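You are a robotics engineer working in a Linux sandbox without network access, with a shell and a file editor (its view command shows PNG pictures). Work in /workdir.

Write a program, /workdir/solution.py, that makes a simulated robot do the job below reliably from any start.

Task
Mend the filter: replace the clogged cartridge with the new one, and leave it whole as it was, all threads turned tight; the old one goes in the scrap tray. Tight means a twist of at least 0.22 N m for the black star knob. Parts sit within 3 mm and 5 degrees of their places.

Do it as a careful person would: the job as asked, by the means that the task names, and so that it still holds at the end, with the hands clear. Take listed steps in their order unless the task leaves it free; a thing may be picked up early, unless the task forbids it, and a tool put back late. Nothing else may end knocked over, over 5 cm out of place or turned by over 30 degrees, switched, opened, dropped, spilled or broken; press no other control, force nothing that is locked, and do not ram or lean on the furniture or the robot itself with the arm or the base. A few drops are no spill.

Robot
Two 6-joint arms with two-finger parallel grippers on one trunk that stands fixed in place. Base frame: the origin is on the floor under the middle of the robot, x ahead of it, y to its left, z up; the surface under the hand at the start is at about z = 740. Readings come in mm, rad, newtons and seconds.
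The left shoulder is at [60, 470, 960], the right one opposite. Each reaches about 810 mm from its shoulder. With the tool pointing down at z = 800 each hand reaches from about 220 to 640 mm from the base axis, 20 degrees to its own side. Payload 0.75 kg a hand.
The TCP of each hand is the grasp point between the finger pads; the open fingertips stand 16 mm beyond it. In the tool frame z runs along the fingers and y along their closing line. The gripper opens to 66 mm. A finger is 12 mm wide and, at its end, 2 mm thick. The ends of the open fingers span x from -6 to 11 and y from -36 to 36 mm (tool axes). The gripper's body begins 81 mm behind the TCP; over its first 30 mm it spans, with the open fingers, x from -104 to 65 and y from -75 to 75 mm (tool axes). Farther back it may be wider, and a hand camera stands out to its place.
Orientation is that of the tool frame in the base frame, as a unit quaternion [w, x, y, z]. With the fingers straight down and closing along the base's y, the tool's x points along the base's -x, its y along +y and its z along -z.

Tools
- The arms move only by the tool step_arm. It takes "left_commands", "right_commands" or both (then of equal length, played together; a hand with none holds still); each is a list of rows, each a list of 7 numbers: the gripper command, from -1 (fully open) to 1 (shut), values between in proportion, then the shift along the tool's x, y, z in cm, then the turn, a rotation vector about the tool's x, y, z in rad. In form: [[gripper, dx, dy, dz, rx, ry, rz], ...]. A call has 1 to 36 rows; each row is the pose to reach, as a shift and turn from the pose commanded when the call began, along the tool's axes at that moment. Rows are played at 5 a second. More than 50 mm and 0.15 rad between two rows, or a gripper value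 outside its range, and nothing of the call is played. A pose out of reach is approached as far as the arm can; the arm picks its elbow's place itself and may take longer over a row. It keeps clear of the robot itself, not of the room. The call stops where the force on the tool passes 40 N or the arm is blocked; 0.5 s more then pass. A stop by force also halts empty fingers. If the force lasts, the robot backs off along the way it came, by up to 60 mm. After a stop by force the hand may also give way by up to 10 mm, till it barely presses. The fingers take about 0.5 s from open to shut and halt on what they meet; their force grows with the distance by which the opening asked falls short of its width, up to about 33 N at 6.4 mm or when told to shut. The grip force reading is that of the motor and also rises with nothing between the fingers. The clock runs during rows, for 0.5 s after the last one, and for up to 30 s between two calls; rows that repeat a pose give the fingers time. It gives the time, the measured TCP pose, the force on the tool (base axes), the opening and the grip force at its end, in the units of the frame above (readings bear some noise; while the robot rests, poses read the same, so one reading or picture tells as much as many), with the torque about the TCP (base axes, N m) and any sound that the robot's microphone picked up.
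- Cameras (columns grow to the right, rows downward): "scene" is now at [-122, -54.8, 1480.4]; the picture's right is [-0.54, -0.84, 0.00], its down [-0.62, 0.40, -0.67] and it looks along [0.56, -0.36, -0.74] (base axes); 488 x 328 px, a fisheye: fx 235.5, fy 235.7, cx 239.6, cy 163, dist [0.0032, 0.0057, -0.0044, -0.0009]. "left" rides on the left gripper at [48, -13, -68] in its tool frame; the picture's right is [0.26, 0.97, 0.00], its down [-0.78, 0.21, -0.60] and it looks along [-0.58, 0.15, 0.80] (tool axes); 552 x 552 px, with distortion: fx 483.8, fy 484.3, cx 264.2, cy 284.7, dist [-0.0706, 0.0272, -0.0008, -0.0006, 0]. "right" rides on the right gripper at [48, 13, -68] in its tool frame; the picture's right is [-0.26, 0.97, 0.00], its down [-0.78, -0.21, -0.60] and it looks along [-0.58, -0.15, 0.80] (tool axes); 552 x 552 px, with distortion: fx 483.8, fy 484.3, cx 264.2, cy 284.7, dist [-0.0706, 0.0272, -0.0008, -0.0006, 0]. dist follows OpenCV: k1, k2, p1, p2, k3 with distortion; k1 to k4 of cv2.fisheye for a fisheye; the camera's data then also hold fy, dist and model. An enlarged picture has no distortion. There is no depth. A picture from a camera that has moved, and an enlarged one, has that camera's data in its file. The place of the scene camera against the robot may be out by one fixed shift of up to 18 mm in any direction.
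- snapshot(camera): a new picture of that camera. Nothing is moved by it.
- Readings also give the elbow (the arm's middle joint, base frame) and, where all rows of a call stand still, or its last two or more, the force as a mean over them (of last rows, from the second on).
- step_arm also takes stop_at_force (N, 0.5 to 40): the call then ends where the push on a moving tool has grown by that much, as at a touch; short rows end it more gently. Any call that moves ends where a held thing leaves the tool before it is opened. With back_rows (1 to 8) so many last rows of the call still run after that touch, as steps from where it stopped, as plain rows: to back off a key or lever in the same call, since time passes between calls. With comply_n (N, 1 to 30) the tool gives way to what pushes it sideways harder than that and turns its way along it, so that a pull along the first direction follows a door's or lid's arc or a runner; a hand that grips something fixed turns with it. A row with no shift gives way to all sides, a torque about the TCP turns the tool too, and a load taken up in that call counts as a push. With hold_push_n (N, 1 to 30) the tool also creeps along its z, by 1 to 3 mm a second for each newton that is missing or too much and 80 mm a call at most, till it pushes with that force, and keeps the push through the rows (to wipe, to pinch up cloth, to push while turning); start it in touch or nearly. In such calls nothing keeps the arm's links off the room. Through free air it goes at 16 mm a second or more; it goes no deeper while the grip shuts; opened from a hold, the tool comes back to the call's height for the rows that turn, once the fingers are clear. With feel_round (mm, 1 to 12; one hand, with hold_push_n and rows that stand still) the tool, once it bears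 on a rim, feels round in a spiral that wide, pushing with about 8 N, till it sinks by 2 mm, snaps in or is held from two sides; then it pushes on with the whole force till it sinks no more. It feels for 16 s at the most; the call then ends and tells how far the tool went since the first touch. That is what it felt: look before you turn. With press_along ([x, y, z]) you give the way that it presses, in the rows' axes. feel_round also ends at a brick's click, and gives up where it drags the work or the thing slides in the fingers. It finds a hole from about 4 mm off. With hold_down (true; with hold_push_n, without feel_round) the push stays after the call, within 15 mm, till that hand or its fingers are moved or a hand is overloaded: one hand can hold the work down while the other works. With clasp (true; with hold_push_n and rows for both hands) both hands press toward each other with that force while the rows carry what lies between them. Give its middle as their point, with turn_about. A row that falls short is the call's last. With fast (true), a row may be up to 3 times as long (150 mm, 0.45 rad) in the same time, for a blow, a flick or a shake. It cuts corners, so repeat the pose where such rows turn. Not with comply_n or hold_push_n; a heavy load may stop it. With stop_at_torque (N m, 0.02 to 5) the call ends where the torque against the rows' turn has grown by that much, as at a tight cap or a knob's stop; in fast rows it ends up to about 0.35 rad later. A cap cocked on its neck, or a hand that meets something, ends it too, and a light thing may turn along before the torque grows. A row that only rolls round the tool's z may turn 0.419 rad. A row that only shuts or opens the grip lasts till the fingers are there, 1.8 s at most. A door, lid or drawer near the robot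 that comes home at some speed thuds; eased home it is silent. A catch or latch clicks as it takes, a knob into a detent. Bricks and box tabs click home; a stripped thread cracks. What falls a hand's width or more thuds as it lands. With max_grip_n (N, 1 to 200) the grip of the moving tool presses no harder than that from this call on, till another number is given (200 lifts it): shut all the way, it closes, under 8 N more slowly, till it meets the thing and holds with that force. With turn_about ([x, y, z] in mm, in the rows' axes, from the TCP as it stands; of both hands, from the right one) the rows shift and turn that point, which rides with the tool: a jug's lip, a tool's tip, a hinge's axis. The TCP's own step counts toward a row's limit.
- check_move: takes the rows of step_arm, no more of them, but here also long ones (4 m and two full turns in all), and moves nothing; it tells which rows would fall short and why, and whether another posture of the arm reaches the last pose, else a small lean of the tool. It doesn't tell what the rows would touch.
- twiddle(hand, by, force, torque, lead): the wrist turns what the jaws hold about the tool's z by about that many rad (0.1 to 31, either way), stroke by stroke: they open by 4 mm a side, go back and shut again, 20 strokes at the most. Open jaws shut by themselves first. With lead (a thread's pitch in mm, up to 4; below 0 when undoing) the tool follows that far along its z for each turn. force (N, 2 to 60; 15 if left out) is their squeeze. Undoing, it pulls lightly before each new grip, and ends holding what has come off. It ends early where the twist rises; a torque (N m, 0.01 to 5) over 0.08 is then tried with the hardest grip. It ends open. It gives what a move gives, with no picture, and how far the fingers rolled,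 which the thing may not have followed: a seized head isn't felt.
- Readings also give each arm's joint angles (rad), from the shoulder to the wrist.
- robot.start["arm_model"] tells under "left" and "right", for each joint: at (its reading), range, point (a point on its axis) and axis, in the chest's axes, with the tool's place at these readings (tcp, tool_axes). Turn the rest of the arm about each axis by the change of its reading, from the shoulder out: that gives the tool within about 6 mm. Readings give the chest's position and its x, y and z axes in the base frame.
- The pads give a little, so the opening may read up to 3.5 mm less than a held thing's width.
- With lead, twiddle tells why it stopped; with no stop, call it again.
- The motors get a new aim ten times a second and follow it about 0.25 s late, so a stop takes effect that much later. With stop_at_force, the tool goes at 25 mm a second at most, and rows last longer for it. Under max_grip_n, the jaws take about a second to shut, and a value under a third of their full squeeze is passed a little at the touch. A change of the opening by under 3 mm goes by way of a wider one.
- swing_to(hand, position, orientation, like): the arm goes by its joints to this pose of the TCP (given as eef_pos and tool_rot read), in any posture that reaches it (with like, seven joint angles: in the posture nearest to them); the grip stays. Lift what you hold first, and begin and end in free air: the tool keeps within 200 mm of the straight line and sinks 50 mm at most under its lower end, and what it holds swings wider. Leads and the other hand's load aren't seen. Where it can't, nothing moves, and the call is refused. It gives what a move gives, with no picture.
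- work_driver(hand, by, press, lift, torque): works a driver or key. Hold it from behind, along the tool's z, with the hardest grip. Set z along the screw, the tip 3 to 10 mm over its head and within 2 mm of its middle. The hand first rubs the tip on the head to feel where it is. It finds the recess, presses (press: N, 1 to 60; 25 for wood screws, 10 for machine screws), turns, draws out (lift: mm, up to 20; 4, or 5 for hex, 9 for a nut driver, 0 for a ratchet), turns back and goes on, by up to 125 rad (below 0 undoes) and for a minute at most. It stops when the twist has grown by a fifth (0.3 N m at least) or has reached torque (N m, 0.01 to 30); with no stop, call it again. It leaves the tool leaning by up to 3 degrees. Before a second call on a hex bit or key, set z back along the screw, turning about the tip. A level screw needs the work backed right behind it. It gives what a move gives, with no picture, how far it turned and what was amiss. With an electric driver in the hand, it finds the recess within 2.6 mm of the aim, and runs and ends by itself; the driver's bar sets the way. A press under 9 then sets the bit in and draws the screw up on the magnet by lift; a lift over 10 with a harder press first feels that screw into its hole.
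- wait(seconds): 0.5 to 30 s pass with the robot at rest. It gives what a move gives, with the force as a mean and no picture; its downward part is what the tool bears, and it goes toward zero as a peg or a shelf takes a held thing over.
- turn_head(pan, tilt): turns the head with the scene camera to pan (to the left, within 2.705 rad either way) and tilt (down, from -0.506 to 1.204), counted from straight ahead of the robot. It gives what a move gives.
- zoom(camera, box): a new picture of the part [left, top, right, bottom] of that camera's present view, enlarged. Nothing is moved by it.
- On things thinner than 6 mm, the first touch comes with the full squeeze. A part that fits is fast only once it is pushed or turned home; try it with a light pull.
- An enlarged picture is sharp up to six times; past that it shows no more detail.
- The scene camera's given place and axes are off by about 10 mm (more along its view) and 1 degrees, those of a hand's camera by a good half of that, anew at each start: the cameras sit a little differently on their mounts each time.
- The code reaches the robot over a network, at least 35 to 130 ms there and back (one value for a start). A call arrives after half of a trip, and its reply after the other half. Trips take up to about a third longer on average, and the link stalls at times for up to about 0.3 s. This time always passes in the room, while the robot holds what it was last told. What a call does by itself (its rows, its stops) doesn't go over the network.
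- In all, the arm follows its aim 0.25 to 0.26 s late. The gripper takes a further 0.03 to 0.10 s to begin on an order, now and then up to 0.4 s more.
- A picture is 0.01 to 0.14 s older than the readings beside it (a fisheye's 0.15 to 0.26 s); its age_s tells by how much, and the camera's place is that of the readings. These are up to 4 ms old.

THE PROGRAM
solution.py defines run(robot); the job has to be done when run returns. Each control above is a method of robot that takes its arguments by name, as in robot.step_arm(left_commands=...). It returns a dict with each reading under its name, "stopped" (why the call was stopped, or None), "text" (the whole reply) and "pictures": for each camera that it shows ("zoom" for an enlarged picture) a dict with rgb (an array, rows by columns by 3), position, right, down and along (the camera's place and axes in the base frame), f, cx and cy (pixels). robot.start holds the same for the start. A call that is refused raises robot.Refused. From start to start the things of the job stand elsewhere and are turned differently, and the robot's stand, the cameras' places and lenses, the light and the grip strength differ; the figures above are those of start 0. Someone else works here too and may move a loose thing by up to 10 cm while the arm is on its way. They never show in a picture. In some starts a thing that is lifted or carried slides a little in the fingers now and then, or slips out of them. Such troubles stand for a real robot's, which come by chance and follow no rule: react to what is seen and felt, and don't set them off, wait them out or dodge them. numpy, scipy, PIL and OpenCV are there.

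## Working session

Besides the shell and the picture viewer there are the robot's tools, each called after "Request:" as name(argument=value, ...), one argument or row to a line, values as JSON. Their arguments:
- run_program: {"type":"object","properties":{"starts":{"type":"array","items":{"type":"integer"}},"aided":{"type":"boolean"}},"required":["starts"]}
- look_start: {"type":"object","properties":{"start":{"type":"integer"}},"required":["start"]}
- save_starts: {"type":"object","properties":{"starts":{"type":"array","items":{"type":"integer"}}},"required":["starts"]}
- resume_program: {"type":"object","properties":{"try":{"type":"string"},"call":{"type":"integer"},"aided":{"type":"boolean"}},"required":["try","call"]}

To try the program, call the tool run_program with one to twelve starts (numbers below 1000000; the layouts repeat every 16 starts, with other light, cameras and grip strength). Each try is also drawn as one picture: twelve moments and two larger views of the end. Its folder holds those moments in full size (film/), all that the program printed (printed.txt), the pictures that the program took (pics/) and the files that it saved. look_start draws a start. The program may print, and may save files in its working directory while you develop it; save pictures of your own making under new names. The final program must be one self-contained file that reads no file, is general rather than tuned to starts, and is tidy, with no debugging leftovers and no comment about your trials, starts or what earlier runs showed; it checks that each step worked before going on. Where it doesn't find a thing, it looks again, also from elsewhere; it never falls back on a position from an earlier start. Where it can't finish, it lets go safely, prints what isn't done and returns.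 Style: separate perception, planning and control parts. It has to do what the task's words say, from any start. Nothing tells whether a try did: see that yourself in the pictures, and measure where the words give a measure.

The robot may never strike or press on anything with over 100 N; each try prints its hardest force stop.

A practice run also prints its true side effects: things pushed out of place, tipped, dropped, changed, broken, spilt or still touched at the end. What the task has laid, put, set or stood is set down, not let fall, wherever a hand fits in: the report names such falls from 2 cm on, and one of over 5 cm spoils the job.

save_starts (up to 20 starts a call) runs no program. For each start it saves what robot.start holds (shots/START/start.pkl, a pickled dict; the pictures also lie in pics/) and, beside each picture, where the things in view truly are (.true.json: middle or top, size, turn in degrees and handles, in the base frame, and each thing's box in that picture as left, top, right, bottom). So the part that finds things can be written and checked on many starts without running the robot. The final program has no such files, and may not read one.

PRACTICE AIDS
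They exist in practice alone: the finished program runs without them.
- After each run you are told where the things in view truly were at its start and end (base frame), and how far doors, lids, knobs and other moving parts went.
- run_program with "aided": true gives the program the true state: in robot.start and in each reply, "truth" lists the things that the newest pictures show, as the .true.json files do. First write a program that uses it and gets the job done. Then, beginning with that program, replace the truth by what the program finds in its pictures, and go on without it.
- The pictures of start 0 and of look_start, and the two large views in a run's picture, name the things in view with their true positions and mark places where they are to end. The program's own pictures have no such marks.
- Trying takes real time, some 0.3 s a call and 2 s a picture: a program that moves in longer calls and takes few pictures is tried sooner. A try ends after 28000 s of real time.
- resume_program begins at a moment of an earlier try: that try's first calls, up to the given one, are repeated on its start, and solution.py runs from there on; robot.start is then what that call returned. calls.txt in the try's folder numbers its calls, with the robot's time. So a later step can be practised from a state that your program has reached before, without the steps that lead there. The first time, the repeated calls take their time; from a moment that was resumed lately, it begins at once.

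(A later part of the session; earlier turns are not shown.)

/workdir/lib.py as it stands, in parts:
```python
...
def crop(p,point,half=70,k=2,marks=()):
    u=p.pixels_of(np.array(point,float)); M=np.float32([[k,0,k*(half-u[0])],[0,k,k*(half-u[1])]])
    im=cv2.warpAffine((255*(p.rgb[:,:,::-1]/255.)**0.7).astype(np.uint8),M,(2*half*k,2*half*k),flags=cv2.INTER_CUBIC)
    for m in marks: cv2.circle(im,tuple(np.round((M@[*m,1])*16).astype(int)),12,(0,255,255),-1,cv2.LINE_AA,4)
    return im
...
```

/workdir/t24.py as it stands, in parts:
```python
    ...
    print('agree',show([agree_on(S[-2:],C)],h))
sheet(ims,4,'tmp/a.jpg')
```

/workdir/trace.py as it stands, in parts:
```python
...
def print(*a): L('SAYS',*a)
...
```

```bash
cd /workdir; cmp solution.py keep/v3.py && echo same; grep -n "#" solution.py | grep -v "# ====\|# ----" | cut -c1-150; grep -n -i "open(\|pickle\|truth\|start [0-9]\|debug\|todo" solution.py; python - <<'E'
import cv2,numpy as np,glob,json
ims=[]
for s in range(200,212):
    # the last hand picture taken from right over the filter before the hood goes on, and the end
    fs=sorted(glob.glob('runs/049_start%d/film/*.png'%s)); im=cv2.imread(fs[-1]); h,w=im.shape[:2]
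    im=cv2.resize(im[int(.25*h):int(.7*h),int(.18*w):int(.82*w)],(620,292),interpolation=cv2.INTER_CUBIC); cv2.putText(im,str(s),(5,22),0,.8,(0,0,255),2); ims.append(im)
cv2.imwrite('tmp/a.jpg',np.vstack([np.hstack(ims[i:i+3]) for i in (0,3,6,9)]))
E
```

```text
same
18:# Geometry
133:# Perception: models of the parts
234:# Each thing's frame lies in the middle of its foot, and its long side runs along its y.
255:# The edges that tell how a part lies when it may have fallen over.
268:# The leaflet's frame lies in the middle of its front foot; it leans back along x.
285:    radius: float = 0.0      # of its footprint
287:    grip: float = 0.0        # height of the grasp point
288:    width: float = 0.0       # the opening while it is held
289:    opening: float = 0.0     # the opening with which it is approached
291:    entry: float = 0.0       # height over the table at which its foot meets the guide on the way in
292:    seat: float = 0.0        # height over the table at which its foot then comes to rest
293:    play: float = 0.0        # how far off the middle the guide still catches it
294:    aside: float = 0.0       # its place along the filter
296:    whole: Shape = None      # its edges from all sides
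297:    spins: tuple = (0,)      # turns about its axis, in degrees, in which those differ
298:    tint: str = ""           # the colour by which it is known
299:    tinted: tuple = ()       # the drums that have this colour
300:    rests: tuple = ()        # ranges of tilt, in degrees, in which it can be let go on the table
302:    waists: tuple = ()       # (height, width) at which it can be taken when it has fallen
355:# Perception: pictures, and fitting models to them
586:    # The twists that shift the outline in the picture are tried on a grid, the others at random.
651:# Perception: finding things on the table
846:        # The grey caps of a cartridge may look as pale as its paper.
855:            # Pale and grey pixels prove little in front of other things.
880:            # The open housing has edges much like those of the hood in its place.
918:# Planning
921:REACH = 591.0            # from the shoulder to the wrist
923:HAND_LENGTH = 200.0      # from the wrist to the TCP
924:OPEN = 66.0              # the full opening of the fingers
925:HOVER = 45.0             # a hand looks at a part from this far over its grasp
927:STROKE = 0.8             # the hood's dome leaves the fingers room to turn a knob this far
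930:PINCH = np.array([3.5, 0, 9])     # where in the tool frame a fallen part is held
931:STAND_OFF = 55.0         # a hand looks at a fallen part from this far behind its grasp
1147:                    # Seen from its long side, the hood shows both its holes.
1215:    is_square: bool = True    # whether the fingers close across the part's axis
1348:    # The hand swivels the way that does not wind up its wrist.
1372:# Control: one arm
1419:    SCALES = np.r_[np.array([0.5, 0.5, 0.5, 2.4, 2.4, 2.4]) * DEG,      # the joints
1420:                   7.0, 7.0, 7.0, np.array([0.25, 0.25, 0.7]) * DEG,    # the foot
1421:                   0.5, 0.5, 0.5, np.array([0.3, 0.3, 0.3]) * DEG]      # the camera
1424:    SLIP = spread(4, 4, 4, 1.2, 1.2, 1.2)       # the error of a sighting that has caught the wrong edges
1483:        self.held = None          # the part in the fingers
1484:        self.grip = None          # its pose in the tool frame
1488:        self.adrift = True        # whether the commanded pose is only roughly known
1650:            # So full a view should fit better, unless earlier sightings have misled.
1707:# Control: the job
1711:FINAL_TWIST = 0.45       # N m as read; the joint's friction takes about 0.05 of it
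1712:ATTEMPTS = 12            # at one step
1713:STOPS = 3                # by force, in the whole job
1714:FAINT = 0.2              # the merit of a sighting that is worth a second look
1715:SURE = 0.4               # the merit of a sighting that ends a search
1724:        self.busy = None          # the arm that is away from its rest or holds a part
1726:        self.shaken = False       # whether a mishap may have knocked a fitted part out again
1825:        # The part may have fallen into its place, so the hands keep clear of that.
2057:            # A part that is still rolling is met where it will be when the fingers shut.
```

View /workdir/tmp/a.jpg

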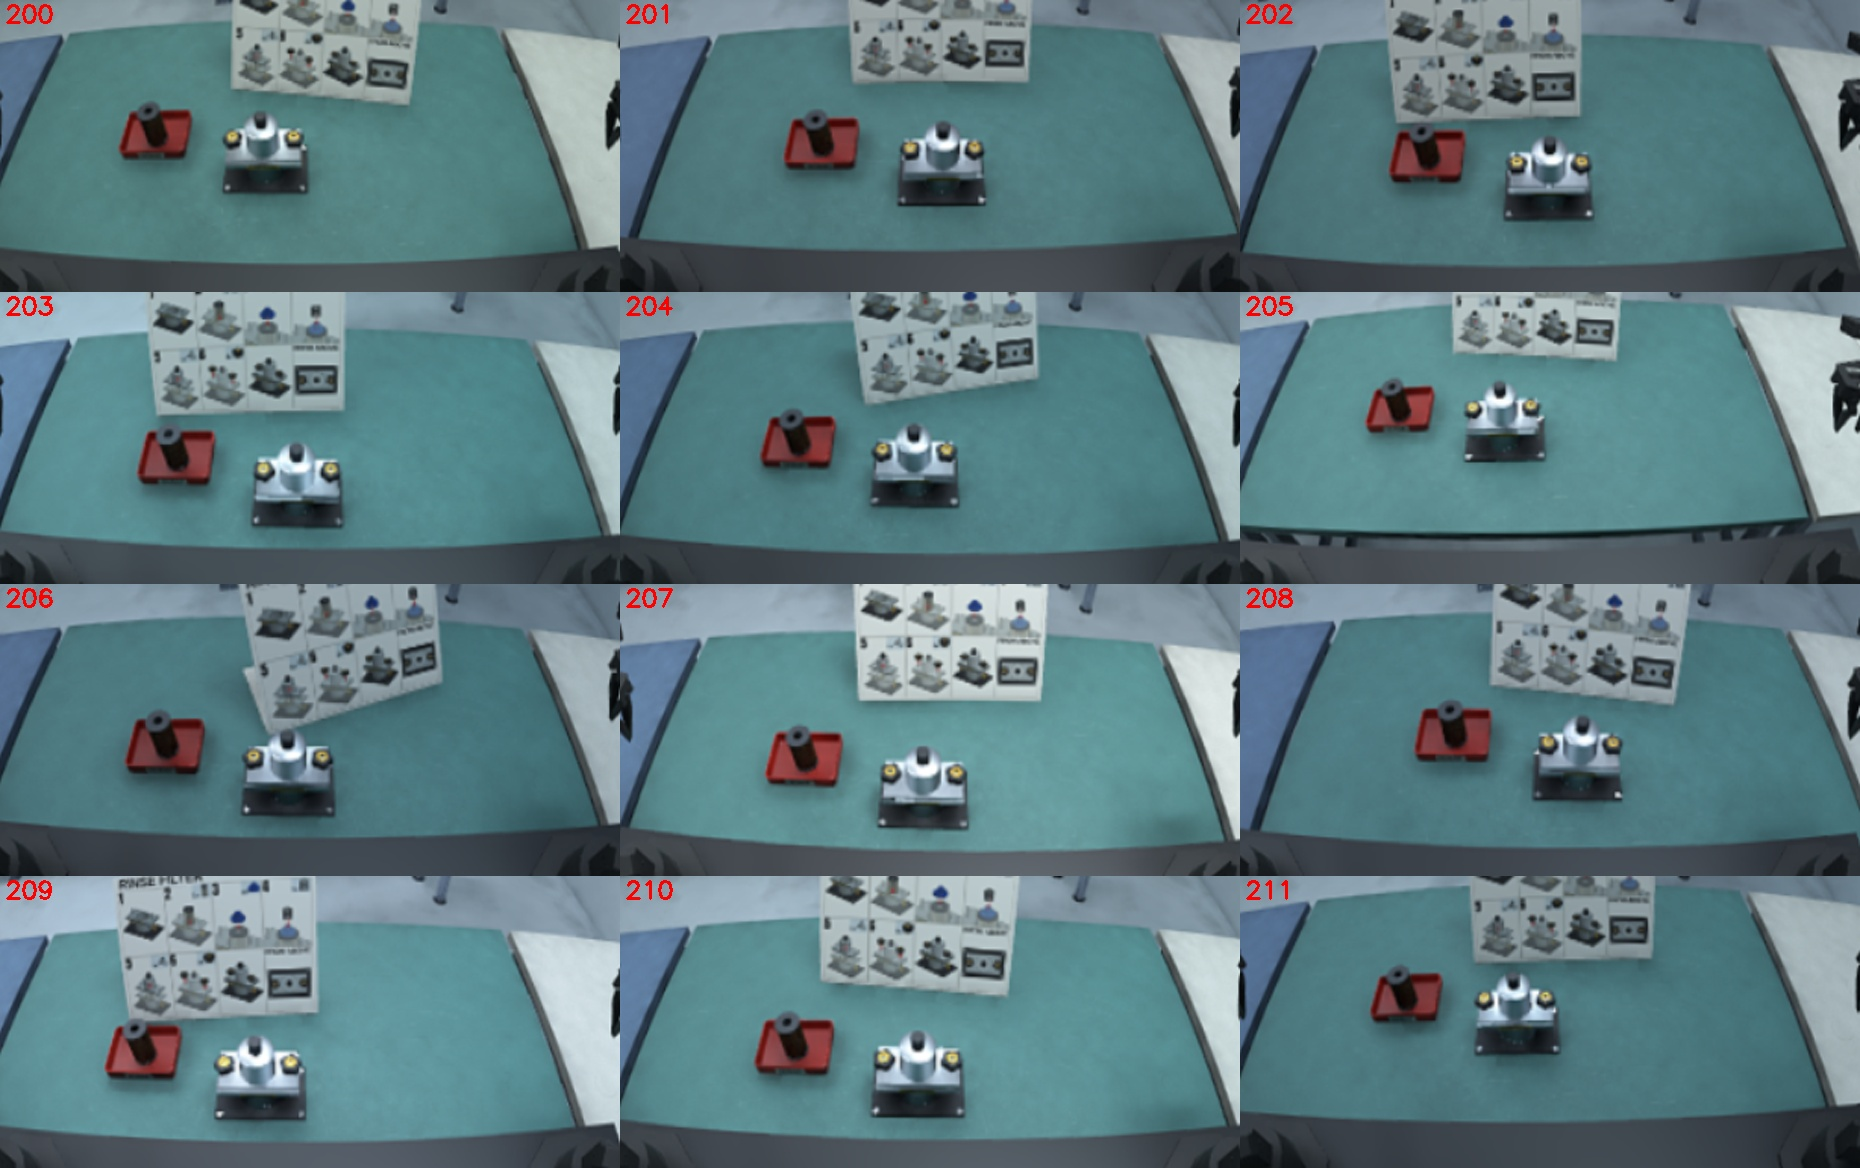

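```bash
cd /workdir && cmp solution.py keep/v3.py && echo same && wc -l solution.py && ls
```

```text
same
2313 solution.py
__pycache__
an1.py
an2.py
an3.py
an4.py
an5.py
an6.py
b.sh
cal1.py
cal2.py
cal3.py
cal4.py
cal5.py
cal6.py
cal7.py
dbg.py
drop1.py
drop2.py
drop3.py
drop4.py
drop5.py
drop6.py
drops.py
e1.py
e2.py
e3.py
e4.py
e5.py
ed.py
ex.py
fit1.py
fit2.py
fit3.py
fit4.py
keep
kin.py
lib.py
lib.sh
lib0.py
m1.py
m2.py
m3.py
mk.sh
mont.py
pics
pr.py
runs
shots
solution.py
src
start0
t1.py
t10.py
t11.py
t12.py
t13.py
t14.py
t15.py
t16.py
t17.py
t18.py
t19.py
t2.py
t20.py
t21.py
t22.py
t23.py
t24.py
t25.py
t26.py
t27.py
t3.py
t4.py
t5.py
t6.py
t7.py
t8.py
t9.py
tmp
trace.py
vis.py
```

Request:
run_program(
  starts=[212,213,214,215,216,217,218,219,220,221,222,223],
  aided=false,
)

```text
start 212: the program ran to its end; ended at 1501 s after 485 calls; force stops 0; side effects: none; picture: runs/050_start212/film.png
truly, at the start (base frame, mm): cartridge middle [341.0, -156.0, 782.0], turned 16.0 degrees; filter hood middle [465.0, -80.0, 853.0], turned -90.0 degrees; black star knob middle [465.0, -22.0, 830.0], turned -90.0 degrees; black star knob middle [465.0, -138.0, 830.0], turned -90.0 degrees; scrap top [545.0, 170.0, 744.0], turned -90.0 degrees; scrap tray middle [545.0, 170.0, 755.0], turned -90.0 degrees
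truly, at the end (base frame, mm): filter hood middle [465.0, -79.0, 853.0], turned -90.0 degrees; black star knob middle [465.0, -22.0, 830.0], turned 8.0 degrees; black star knob middle [465.0, -138.0, 830.0], turned 26.0 degrees; clogged cartridge middle [547.0, 166.0, 786.0], turned -110.0 degrees; scrap top [545.0, 170.0, 744.0], turned -90.0 degrees
The right knob is tight: its twist reads 0.46 N m.
Trying again: the left knob slipped out of the fingers.
Trying again: the left knob is not where it was.
The left knob is tight: its twist reads 0.46 N m.
The filter is mended, and the clogged cartridge is in the scrap tray.

start 213: the program ran to its end; ended at 1107 s after 424 calls; force stops 0; side effects: none; picture: runs/050_start213/film.png
truly, at the start (base frame, mm): cartridge middle [385.0, -191.0, 782.0], turned -130.0 degrees; filter hood middle [315.0, 70.0, 853.0], turned -90.0 degrees; black star knob middle [315.0, 128.0, 830.0], turned -90.0 degrees; black star knob middle [315.0, 12.0, 830.0], turned -90.0 degrees; scrap top [395.0, 320.0, 744.0], turned -90.0 degrees; scrap tray middle [395.0, 320.0, 755.0], turned -90.0 degrees; leaflet middle [638.0, -32.0, 873.0], turned -103.0 degrees
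truly, at the end (base frame, mm): pressure plate middle [315.0, 70.0, 847.0], turned -91.0 degrees; filter spring middle [315.0, 71.0, 856.0], turned -90.0 degrees; filter hood middle [315.0, 70.0, 853.0], turned -90.0 degrees; black star knob middle [315.0, 128.0, 830.0], turned 9.0 degrees; black star knob middle [315.0, 12.0, 830.0], turned 155.0 degrees; clogged cartridge middle [394.0, 320.0, 786.0], turned -48.0 degrees; scrap top [395.0, 320.0, 744.0], turned -90.0 degrees; scrap tray middle [395.0, 320.0, 755.0], turned -90.0 degrees
The right knob is tight: its twist reads 0.46 N m.
The left knob is tight: its twist reads 0.72 N m.
The filter is mended, and the clogged cartridge is in the scrap tray.

start 214: the program ran to its end; ended at 1172 s after 468 calls; force stops 0; side effects: none; picture: runs/050_start214/film.png
truly, at the start (base frame, mm): cartridge middle [302.0, -198.0, 782.0], turned 92.0 degrees; filter hood middle [415.0, -30.0, 853.0], turned -90.0 degrees; black star knob middle [415.0, 28.0, 830.0], turned -90.0 degrees; black star knob middle [415.0, -88.0, 830.0], turned -90.0 degrees; scrap top [495.0, 220.0, 744.0], turned -90.0 degrees; scrap tray middle [495.0, 220.0, 755.0], turned -90.0 degrees; leaflet middle [619.0, -136.0, 873.0], turned -81.0 degrees
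truly, at the end (base frame, mm): cartridge middle [415.0, -31.0, 798.0], turned 97.0 degrees; pressure plate middle [415.0, -31.0, 847.0], turned -91.0 degrees; filter spring middle [415.0, -32.0, 856.0], turned -58.0 degrees; filter hood middle [415.0, -30.0, 853.0], turned -90.0 degrees; black star knob middle [415.0, 28.0, 830.0], turned -46.0 degrees; black star knob middle [415.0, -88.0, 830.0], turned 163.0 degrees; clogged cartridge middle [498.0, 219.0, 786.0], turned -68.0 degrees; scrap top [495.0, 220.0, 744.0], turned -90.0 degrees
Trying again: the new cartridge slipped out of the fingers.
The right knob is tight: its twist reads 0.48 N m.
The left knob is tight: its twist reads 0.52 N m.
The filter is mended, and the clogged cartridge is in the scrap tray.

start 215: the program ran to its end; ended at 1399 s after 480 calls; force stops 0; side effects: none; picture: runs/050_start215/film.png
truly, at the start (base frame, mm): cartridge middle [295.0, -124.0, 782.0], turned 76.0 degrees; filter hood middle [415.0, 70.0, 853.0], turned -90.0 degrees; black star knob middle [415.0, 128.0, 830.0], turned -90.0 degrees; black star knob middle [415.0, 12.0, 830.0], turned -90.0 degrees; scrap top [495.0, 320.0, 744.0], turned -90.0 degrees; scrap tray middle [495.0, 320.0, 755.0], turned -90.0 degrees
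truly, at the end (base frame, mm): pressure plate middle [414.0, 71.0, 847.0], turned -89.0 degrees; filter spring middle [414.0, 71.0, 856.0], turned -97.0 degrees; filter hood middle [415.0, 71.0, 853.0], turned -90.0 degrees; black star knob middle [415.0, 128.0, 830.0], turned 29.0 degrees; black star knob middle [415.0, 12.0, 830.0], turned 22.0 degrees; clogged cartridge middle [495.0, 320.0, 786.0], turned -60.0 degrees; scrap top [495.0, 320.0, 744.0], turned -90.0 degrees; scrap tray middle [495.0, 320.0, 755.0], turned -90.0 degrees
The right knob is tight: its twist reads 0.68 N m.
The left knob is tight: its twist reads 0.46 N m.
The filter is mended, and the clogged cartridge is in the scrap tray.

start 216: the program ran to its end; ended at 1207 s after 444 calls; force stops 0; side effects: none; picture: runs/050_start216/film.png
truly, at the start (base frame, mm): cartridge middle [473.0, -265.0, 782.0], turned -90.0 degrees; filter hood middle [415.0, 70.0, 853.0], turned -90.0 degrees; black star knob middle [415.0, 128.0, 830.0], turned -90.0 degrees; black star knob middle [415.0, 12.0, 830.0], turned -90.0 degrees; scrap top [495.0, 320.0, 744.0], turned -90.0 degrees; scrap tray middle [495.0, 320.0, 755.0], turned -90.0 degrees
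truly, at the end (base frame, mm): filter hood middle [415.0, 69.0, 853.0], turned -90.0 degrees; black star knob middle [415.0, 128.0, 830.0], turned -17.0 degrees; black star knob middle [415.0, 12.0, 830.0], turned 71.0 degrees; clogged cartridge middle [495.0, 319.0, 786.0], turned -60.0 degrees; scrap top [495.0, 320.0, 744.0], turned -90.0 degrees; scrap tray middle [495.0, 320.0, 755.0], turned -90.0 degrees
Trying again: the right knob is not where it was.
The right knob is tight: its twist reads 0.47 N m.
The left knob is tight: its twist reads 0.47 N m.
The filter is mended, and the clogged cartridge is in the scrap tray.

start 217: the program ran to its end; ended at 1065 s after 396 calls; force stops 0; side effects: none; picture: runs/050_start217/film.png
truly, at the start (base frame, mm): cartridge middle [418.0, -181.0, 782.0], turned -9.0 degrees; filter hood middle [365.0, -30.0, 853.0], turned -90.0 degrees; black star knob middle [365.0, 28.0, 830.0], turned -90.0 degrees; black star knob middle [365.0, -88.0, 830.0], turned -90.0 degrees; scrap top [445.0, 220.0, 744.0], turned -90.0 degrees; scrap tray middle [445.0, 220.0, 755.0], turned -90.0 degrees
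truly, at the end (base frame, mm): filter hood middle [365.0, -31.0, 853.0], turned -90.0 degrees; black star knob middle [365.0, 28.0, 830.0], turned 123.0 degrees; black star knob middle [365.0, -88.0, 830.0], turned 138.0 degrees; clogged cartridge middle [449.0, 218.0, 786.0], turned -64.0 degrees; scrap top [445.0, 220.0, 744.0], turned -90.0 degrees
The right knob is tight: its twist reads 0.47 N m.
The left knob is tight: its twist reads 0.52 N m.
The filter is mended, and the clogged cartridge is in the scrap tray.

start 218: the program ran to its end; ended at 1062 s after 408 calls; force stops 0; side effects: none; picture: runs/050_start218/film.png
truly, at the start (base frame, mm): cartridge middle [513.0, -220.0, 782.0], turned -23.0 degrees; filter hood middle [365.0, -30.0, 853.0], turned -90.0 degrees; black star knob middle [365.0, 28.0, 830.0], turned -90.0 degrees; black star knob middle [365.0, -88.0, 830.0], turned -90.0 degrees; scrap top [445.0, 220.0, 744.0], turned -90.0 degrees; scrap tray middle [445.0, 220.0, 755.0], turned -90.0 degrees; leaflet middle [648.0, 107.0, 873.0], turned -88.0 degrees
truly, at the end (base frame, mm): filter hood middle [365.0, -30.0, 853.0], turned -90.0 degrees; black star knob middle [365.0, 28.0, 830.0], turned 44.0 degrees; black star knob middle [365.0, -88.0, 830.0], turned 160.0 degrees; clogged cartridge middle [444.0, 219.0, 786.0], turned -60.0 degrees; scrap top [445.0, 220.0, 744.0], turned -90.0 degrees; scrap tray middle [445.0, 220.0, 755.0], turned -90.0 degrees
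The right knob is tight: its twist reads 0.51 N m.
The left knob is tight: its twist reads 0.50 N m.
The filter is mended, and the clogged cartridge is in the scrap tray.

start 219: the program ran to its end; ended at 1111 s after 410 calls; force stops 0; side effects: none; picture: runs/050_start219/film.png
truly, at the start (base frame, mm): cartridge middle [230.0, -213.0, 782.0], turned -139.0 degrees; filter hood middle [315.0, 20.0, 853.0], turned -90.0 degrees; black star knob middle [315.0, 78.0, 830.0], turned -90.0 degrees; black star knob middle [315.0, -38.0, 830.0], turned -90.0 degrees; scrap top [395.0, 270.0, 744.0], turned -90.0 degrees; scrap tray middle [395.0, 270.0, 755.0], turned -90.0 degrees; leaflet middle [617.0, 136.0, 873.0], turned -88.0 degrees
truly, at the end (base frame, mm): filter spring middle [314.0, 20.0, 856.0], turned -90.0 degrees; filter hood middle [315.0, 19.0, 853.0], turned -90.0 degrees; black star knob middle [315.0, 78.0, 830.0], turned 16.0 degrees; black star knob middle [315.0, -38.0, 830.0], turned 177.0 degrees; clogged cartridge middle [396.0, 270.0, 786.0], turned -60.0 degrees; scrap top [395.0, 270.0, 744.0], turned -90.0 degrees; scrap tray middle [395.0, 270.0, 755.0], turned -90.0 degrees
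Trying again: the left knob slipped out of the fingers.
The right knob is tight: its twist reads 0.45 N m.
The left knob is tight: its twist reads 0.45 N m.
The filter is mended, and the clogged cartridge is in the scrap tray.

start 220: the program ran to its end; ended at 1153 s after 430 calls; force stops 0; side effects: none; picture: runs/050_start220/film.png
truly, at the start (base frame, mm): cartridge middle [472.0, -285.0, 782.0], turned 54.0 degrees; filter hood middle [365.0, 20.0, 853.0], turned -90.0 degrees; black star knob middle [365.0, 78.0, 830.0], turned -90.0 degrees; black star knob middle [365.0, -38.0, 830.0], turned -90.0 degrees; scrap top [445.0, 270.0, 744.0], turned -90.0 degrees; scrap tray middle [445.0, 270.0, 755.0], turned -90.0 degrees; leaflet middle [692.0, -47.0, 873.0], turned -78.0 degrees
truly, at the end (base frame, mm): pressure plate middle [365.0, 20.0, 847.0], turned -90.0 degrees; filter hood middle [365.0, 20.0, 853.0], turned -90.0 degrees; black star knob middle [365.0, 78.0, 830.0], turned -101.0 degrees; black star knob middle [365.0, -38.0, 830.0], turned 172.0 degrees; clogged cartridge middle [444.0, 269.0, 786.0], turned -67.0 degrees; scrap top [445.0, 270.0, 744.0], turned -90.0 degrees; scrap tray middle [445.0, 270.0, 755.0], turned -90.0 degrees
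Trying again: the left knob slipped out of the fingers.
The right knob is tight: its twist reads 0.57 N m.
The left knob is tight: its twist reads 0.48 N m.
The filter is mended, and the clogged cartridge is in the scrap tray.

start 221: the program ran to its end; ended at 1432 s after 491 calls; force stops 0; side effects: none; picture: runs/050_start221/film.png
truly, at the start (base frame, mm): cartridge middle [377.0, -77.0, 782.0], turned 141.0 degrees; filter hood middle [465.0, 70.0, 853.0], turned -90.0 degrees; black star knob middle [465.0, 128.0, 830.0], turned -90.0 degrees; black star knob middle [465.0, 12.0, 830.0], turned -90.0 degrees; scrap top [545.0, 320.0, 744.0], turned -90.0 degrees; scrap tray middle [545.0, 320.0, 755.0], turned -90.0 degrees
truly, at the end (base frame, mm): pressure plate middle [464.0, 70.0, 847.0], turned -91.0 degrees; filter spring middle [464.0, 71.0, 856.0], turned -90.0 degrees; filter hood middle [465.0, 71.0, 853.0], turned -91.0 degrees; black star knob middle [465.0, 128.0, 830.0], turned -160.0 degrees; black star knob middle [465.0, 12.0, 830.0], turned 93.0 degrees; clogged cartridge middle [545.0, 321.0, 786.0], turned -60.0 degrees; scrap top [545.0, 320.0, 744.0], turned -90.0 degrees; scrap tray middle [545.0, 320.0, 755.0], turned -90.0 degrees
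The right knob is tight: its twist reads 0.52 N m.
The left knob is tight: its twist reads 0.46 N m.
The filter is mended, and the clogged cartridge is in the scrap tray.

start 222: the program ran to its end; ended at 1069 s after 392 calls; force stops 0; side effects: none; picture: runs/050_start222/film.png
truly, at the start (base frame, mm): cartridge middle [361.0, -263.0, 782.0], turned -127.0 degrees; filter hood middle [315.0, 20.0, 853.0], turned -90.0 degrees; black star knob middle [315.0, 78.0, 830.0], turned -90.0 degrees; black star knob middle [315.0, -38.0, 830.0], turned -90.0 degrees; scrap top [395.0, 270.0, 744.0], turned -90.0 degrees; scrap tray middle [395.0, 270.0, 755.0], turned -90.0 degrees; leaflet middle [595.0, -100.0, 873.0], turned -69.0 degrees
truly, at the end (base frame, mm): filter hood middle [315.0, 20.0, 853.0], turned -90.0 degrees; black star knob middle [315.0, 78.0, 830.0], turned 54.0 degrees; black star knob middle [315.0, -38.0, 830.0], turned -166.0 degrees; clogged cartridge middle [395.0, 271.0, 786.0], turned -60.0 degrees; scrap top [395.0, 270.0, 744.0], turned -90.0 degrees; scrap tray middle [395.0, 270.0, 755.0], turned -90.0 degrees
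The right knob is tight: its twist reads 0.51 N m.
The left knob is tight: its twist reads 0.50 N m.
The filter is mended, and the clogged cartridge is in the scrap tray.

start 223: the program ran to its end; ended at 1071 s after 408 calls; force stops 0; side effects: none; picture: runs/050_start223/film.png
truly, at the start (base frame, mm): cartridge middle [460.0, 11.0, 782.0], turned 63.0 degrees; filter hood middle [315.0, 20.0, 853.0], turned -90.0 degrees; black star knob middle [315.0, 78.0, 830.0], turned -90.0 degrees; black star knob middle [315.0, -38.0, 830.0], turned -90.0 degrees; scrap top [395.0, 270.0, 744.0], turned -90.0 degrees; scrap tray middle [395.0, 270.0, 755.0], turned -90.0 degrees
truly, at the end (base frame, mm): cartridge middle [315.0, 20.0, 798.0], turned 48.0 degrees; filter spring middle [314.0, 21.0, 856.0], turned -90.0 degrees; filter hood middle [314.0, 20.0, 853.0], turned -90.0 degrees; black star knob middle [315.0, 78.0, 830.0], turned -35.0 degrees; black star knob middle [315.0, -38.0, 830.0], turned 93.0 degrees; clogged cartridge middle [393.0, 271.0, 786.0], turned -60.0 degrees; scrap top [395.0, 270.0, 744.0], turned -90.0 degrees; scrap tray middle [395.0, 270.0, 755.0], turned -90.0 degrees
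The right knob is tight: its twist reads 0.48 N m.
The left knob is tight: its twist reads 0.47 N m.
The filter is mended, and the clogged cartridge is in the scrap tray.
```

```bash
cd /workdir && cmp solution.py keep/v3.py && echo same && ls runs/050_start212 runs/050_start212/film && for s in $(seq 212 223); do echo "== $s"; cat runs/050_start$s/printed.txt; done; python3 -c "
from PIL import Image
import glob
print(Image.open('runs/050_start212/film.png').size)
for f in sorted(glob.glob('runs/050_start212/film/*')): 
    try: print(f, Image.open(f).size)
    except Exception as e: print(f)
"
```

```text
same
runs/050_start212:
calls.txt
film
film.png
pics
printed.txt
solution.py

runs/050_start212/film:
00_0s.png
01_27s.png
02_74s.png
03_150s.png
04_236s.png
05_345s.png
06_481s.png
07_674s.png
08_875s.png
09_1092s.png
10_1287s.png
11_1501s.png
== 212
The right knob is tight: its twist reads 0.46 N m.
Trying again: the left knob slipped out of the fingers.
Trying again: the left knob is not where it was.
The left knob is tight: its twist reads 0.46 N m.
The filter is mended, and the clogged cartridge is in the scrap tray.
== 213
The right knob is tight: its twist reads 0.46 N m.
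The left knob is tight: its twist reads 0.72 N m.
The filter is mended, and the clogged cartridge is in the scrap tray.
== 214
Trying again: the new cartridge slipped out of the fingers.
The right knob is tight: its twist reads 0.48 N m.
The left knob is tight: its twist reads 0.52 N m.
The filter is mended, and the clogged cartridge is in the scrap tray.
== 215
The right knob is tight: its twist reads 0.68 N m.
The left knob is tight: its twist reads 0.46 N m.
The filter is mended, and the clogged cartridge is in the scrap tray.
== 216
Trying again: the right knob is not where it was.
The right knob is tight: its twist reads 0.47 N m.
The left knob is tight: its twist reads 0.47 N m.
The filter is mended, and the clogged cartridge is in the scrap tray.
== 217
The right knob is tight: its twist reads 0.47 N m.
The left knob is tight: its twist reads 0.52 N m.
The filter is mended, and the clogged cartridge is in the scrap tray.
== 218
The right knob is tight: its twist reads 0.51 N m.
The left knob is tight: its twist reads 0.50 N m.
The filter is mended, and the clogged cartridge is in the scrap tray.
== 219
Trying again: the left knob slipped out of the fingers.
The right knob is tight: its twist reads 0.45 N m.
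The left knob is tight: its twist reads 0.45 N m.
The filter is mended, and the clogged cartridge is in the scrap tray.
== 220
Trying again: the left knob slipped out of the fingers.
The right knob is tight: its twist reads 0.57 N m.
The left knob is tight: its twist reads 0.48 N m.
The filter is mended, and the clogged cartridge is in the scrap tray.
== 221
The right knob is tight: its twist reads 0.52 N m.
The left knob is tight: its twist reads 0.46 N m.
The filter is mended, and the clogged cartridge is in the scrap tray.
== 222
The right knob is tight: its twist reads 0.51 N m.
The left knob is tight: its twist reads 0.50 N m.
The filter is mended, and the clogged cartridge is in the scrap tray.
== 223
The right knob is tight: its twist reads 0.48 N m.
The left knob is tight: its twist reads 0.47 N m.
The filter is mended, and the clogged cartridge is in the scrap tray.
(1280, 1000)
runs/050_start212/film/00_0s.png (640, 400)
runs/050_start212/film/01_27s.png (640, 400)
runs/050_start212/film/02_74s.png (640, 400)
runs/050_start212/film/03_150s.png (640, 400)
runs/050_start212/film/04_236s.png (640, 400)
runs/050_start212/film/05_345s.png (640, 400)
runs/050_start212/film/06_481s.png (640, 400)
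runs/050_start212/film/07_674s.png (640, 400)
runs/050_start212/film/08_875s.png (640, 400)
runs/050_start212/film/09_1092s.png (640, 400)
runs/050_start212/film/10_1287s.png (640, 400)
runs/050_start212/film/11_1501s.png (640, 400)
```

View /workdir/runs/050_start212/film.png

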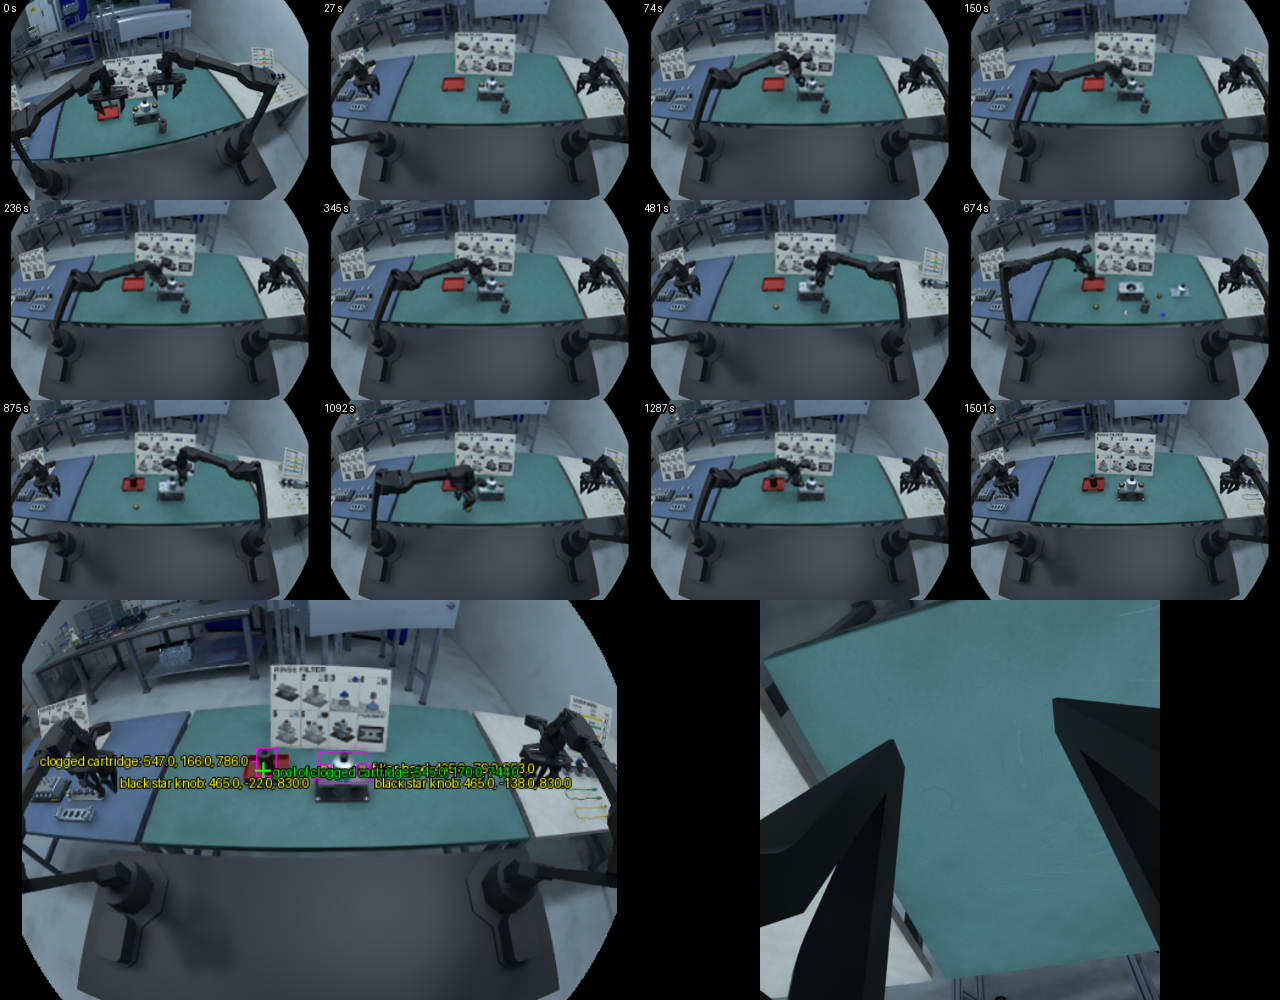

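```bash
cd /workdir && python3 -c "
from PIL import Image, ImageDraw
import glob
out = Image.new('RGB', (4*480, 3*330))
for i, s in enumerate(range(212, 224)):
    f = sorted(glob.glob(f'runs/050_start{s}/film/*.png'))[-1]
    im = Image.open(f).convert('RGB').crop((160, 70, 480, 290)).resize((480, 330), Image.LANCZOS)
    ImageDraw.Draw(im).text((5, 5), str(s), fill=(255, 255, 0))
    out.paste(im, ((i % 4)*480, (i // 4)*330))
out.save('tmp/ends_050.png')
"
grep -n "open(\|np.load\|pickle\|truth\|imwrite\|\.save(" solution.py | head
```

```text
(no output)
```

View /workdir/tmp/ends_050.png

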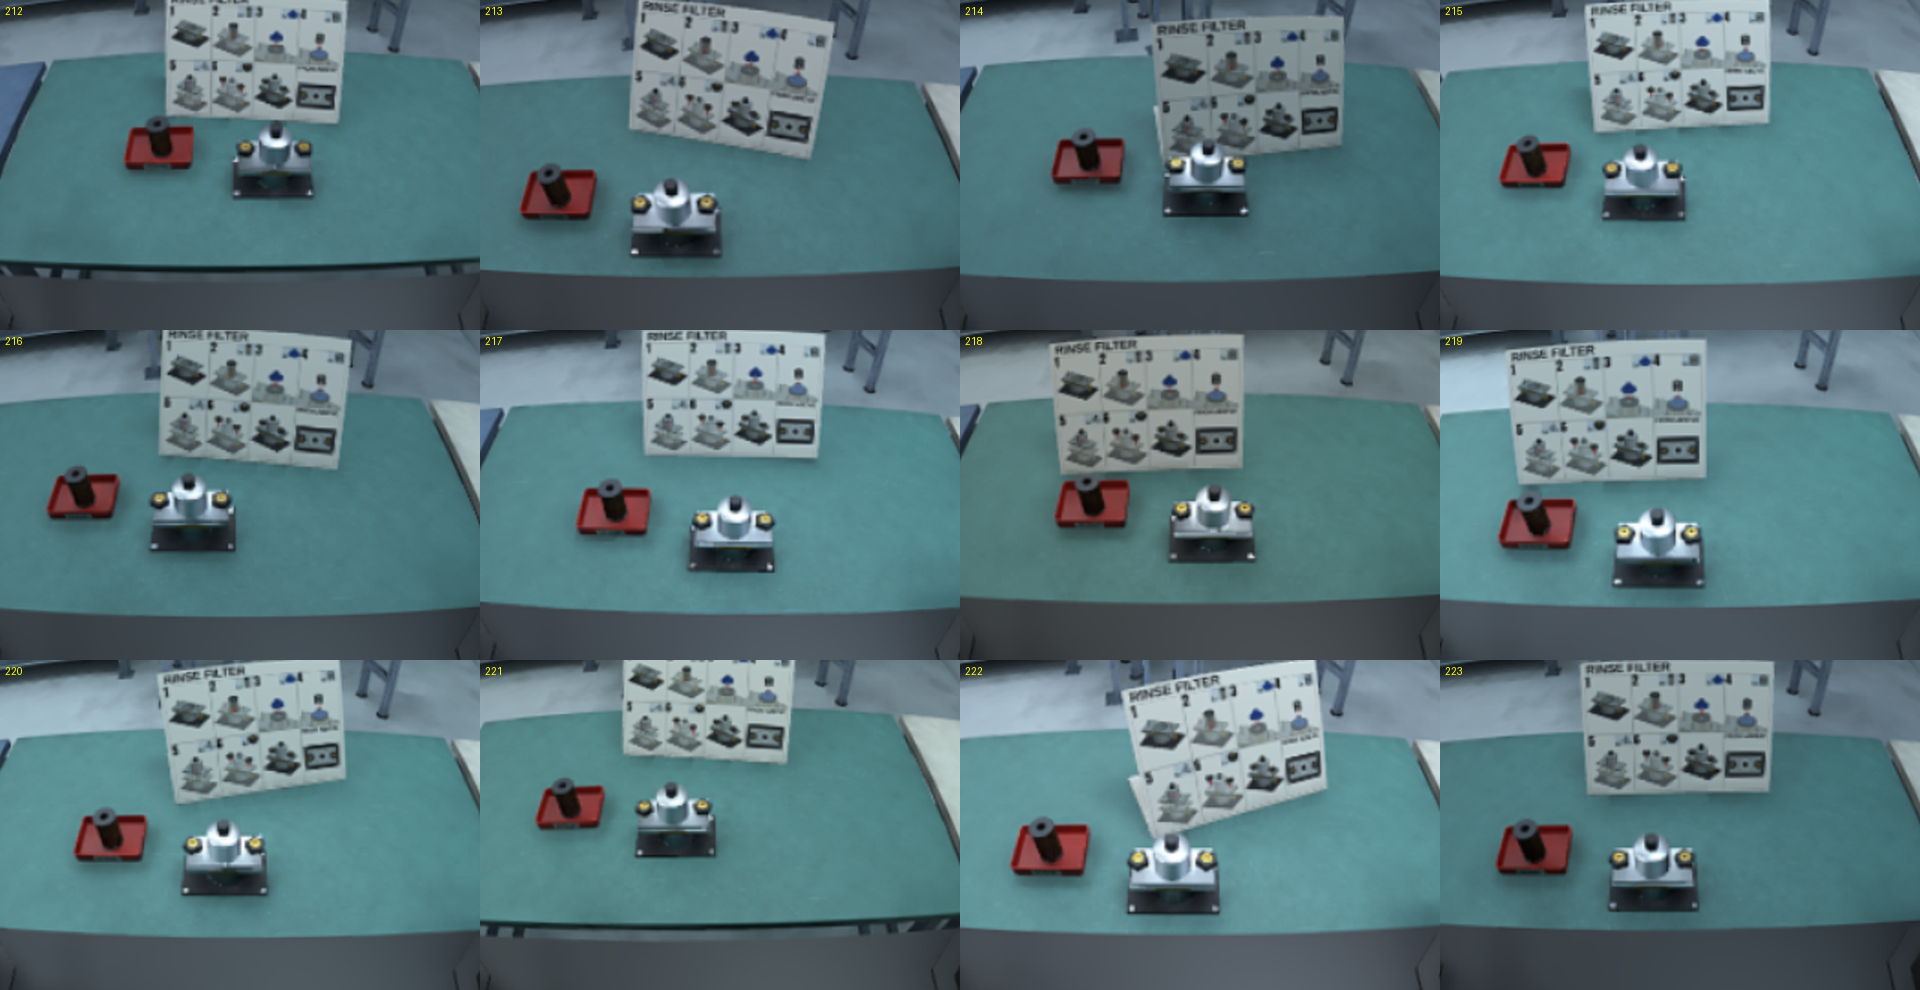

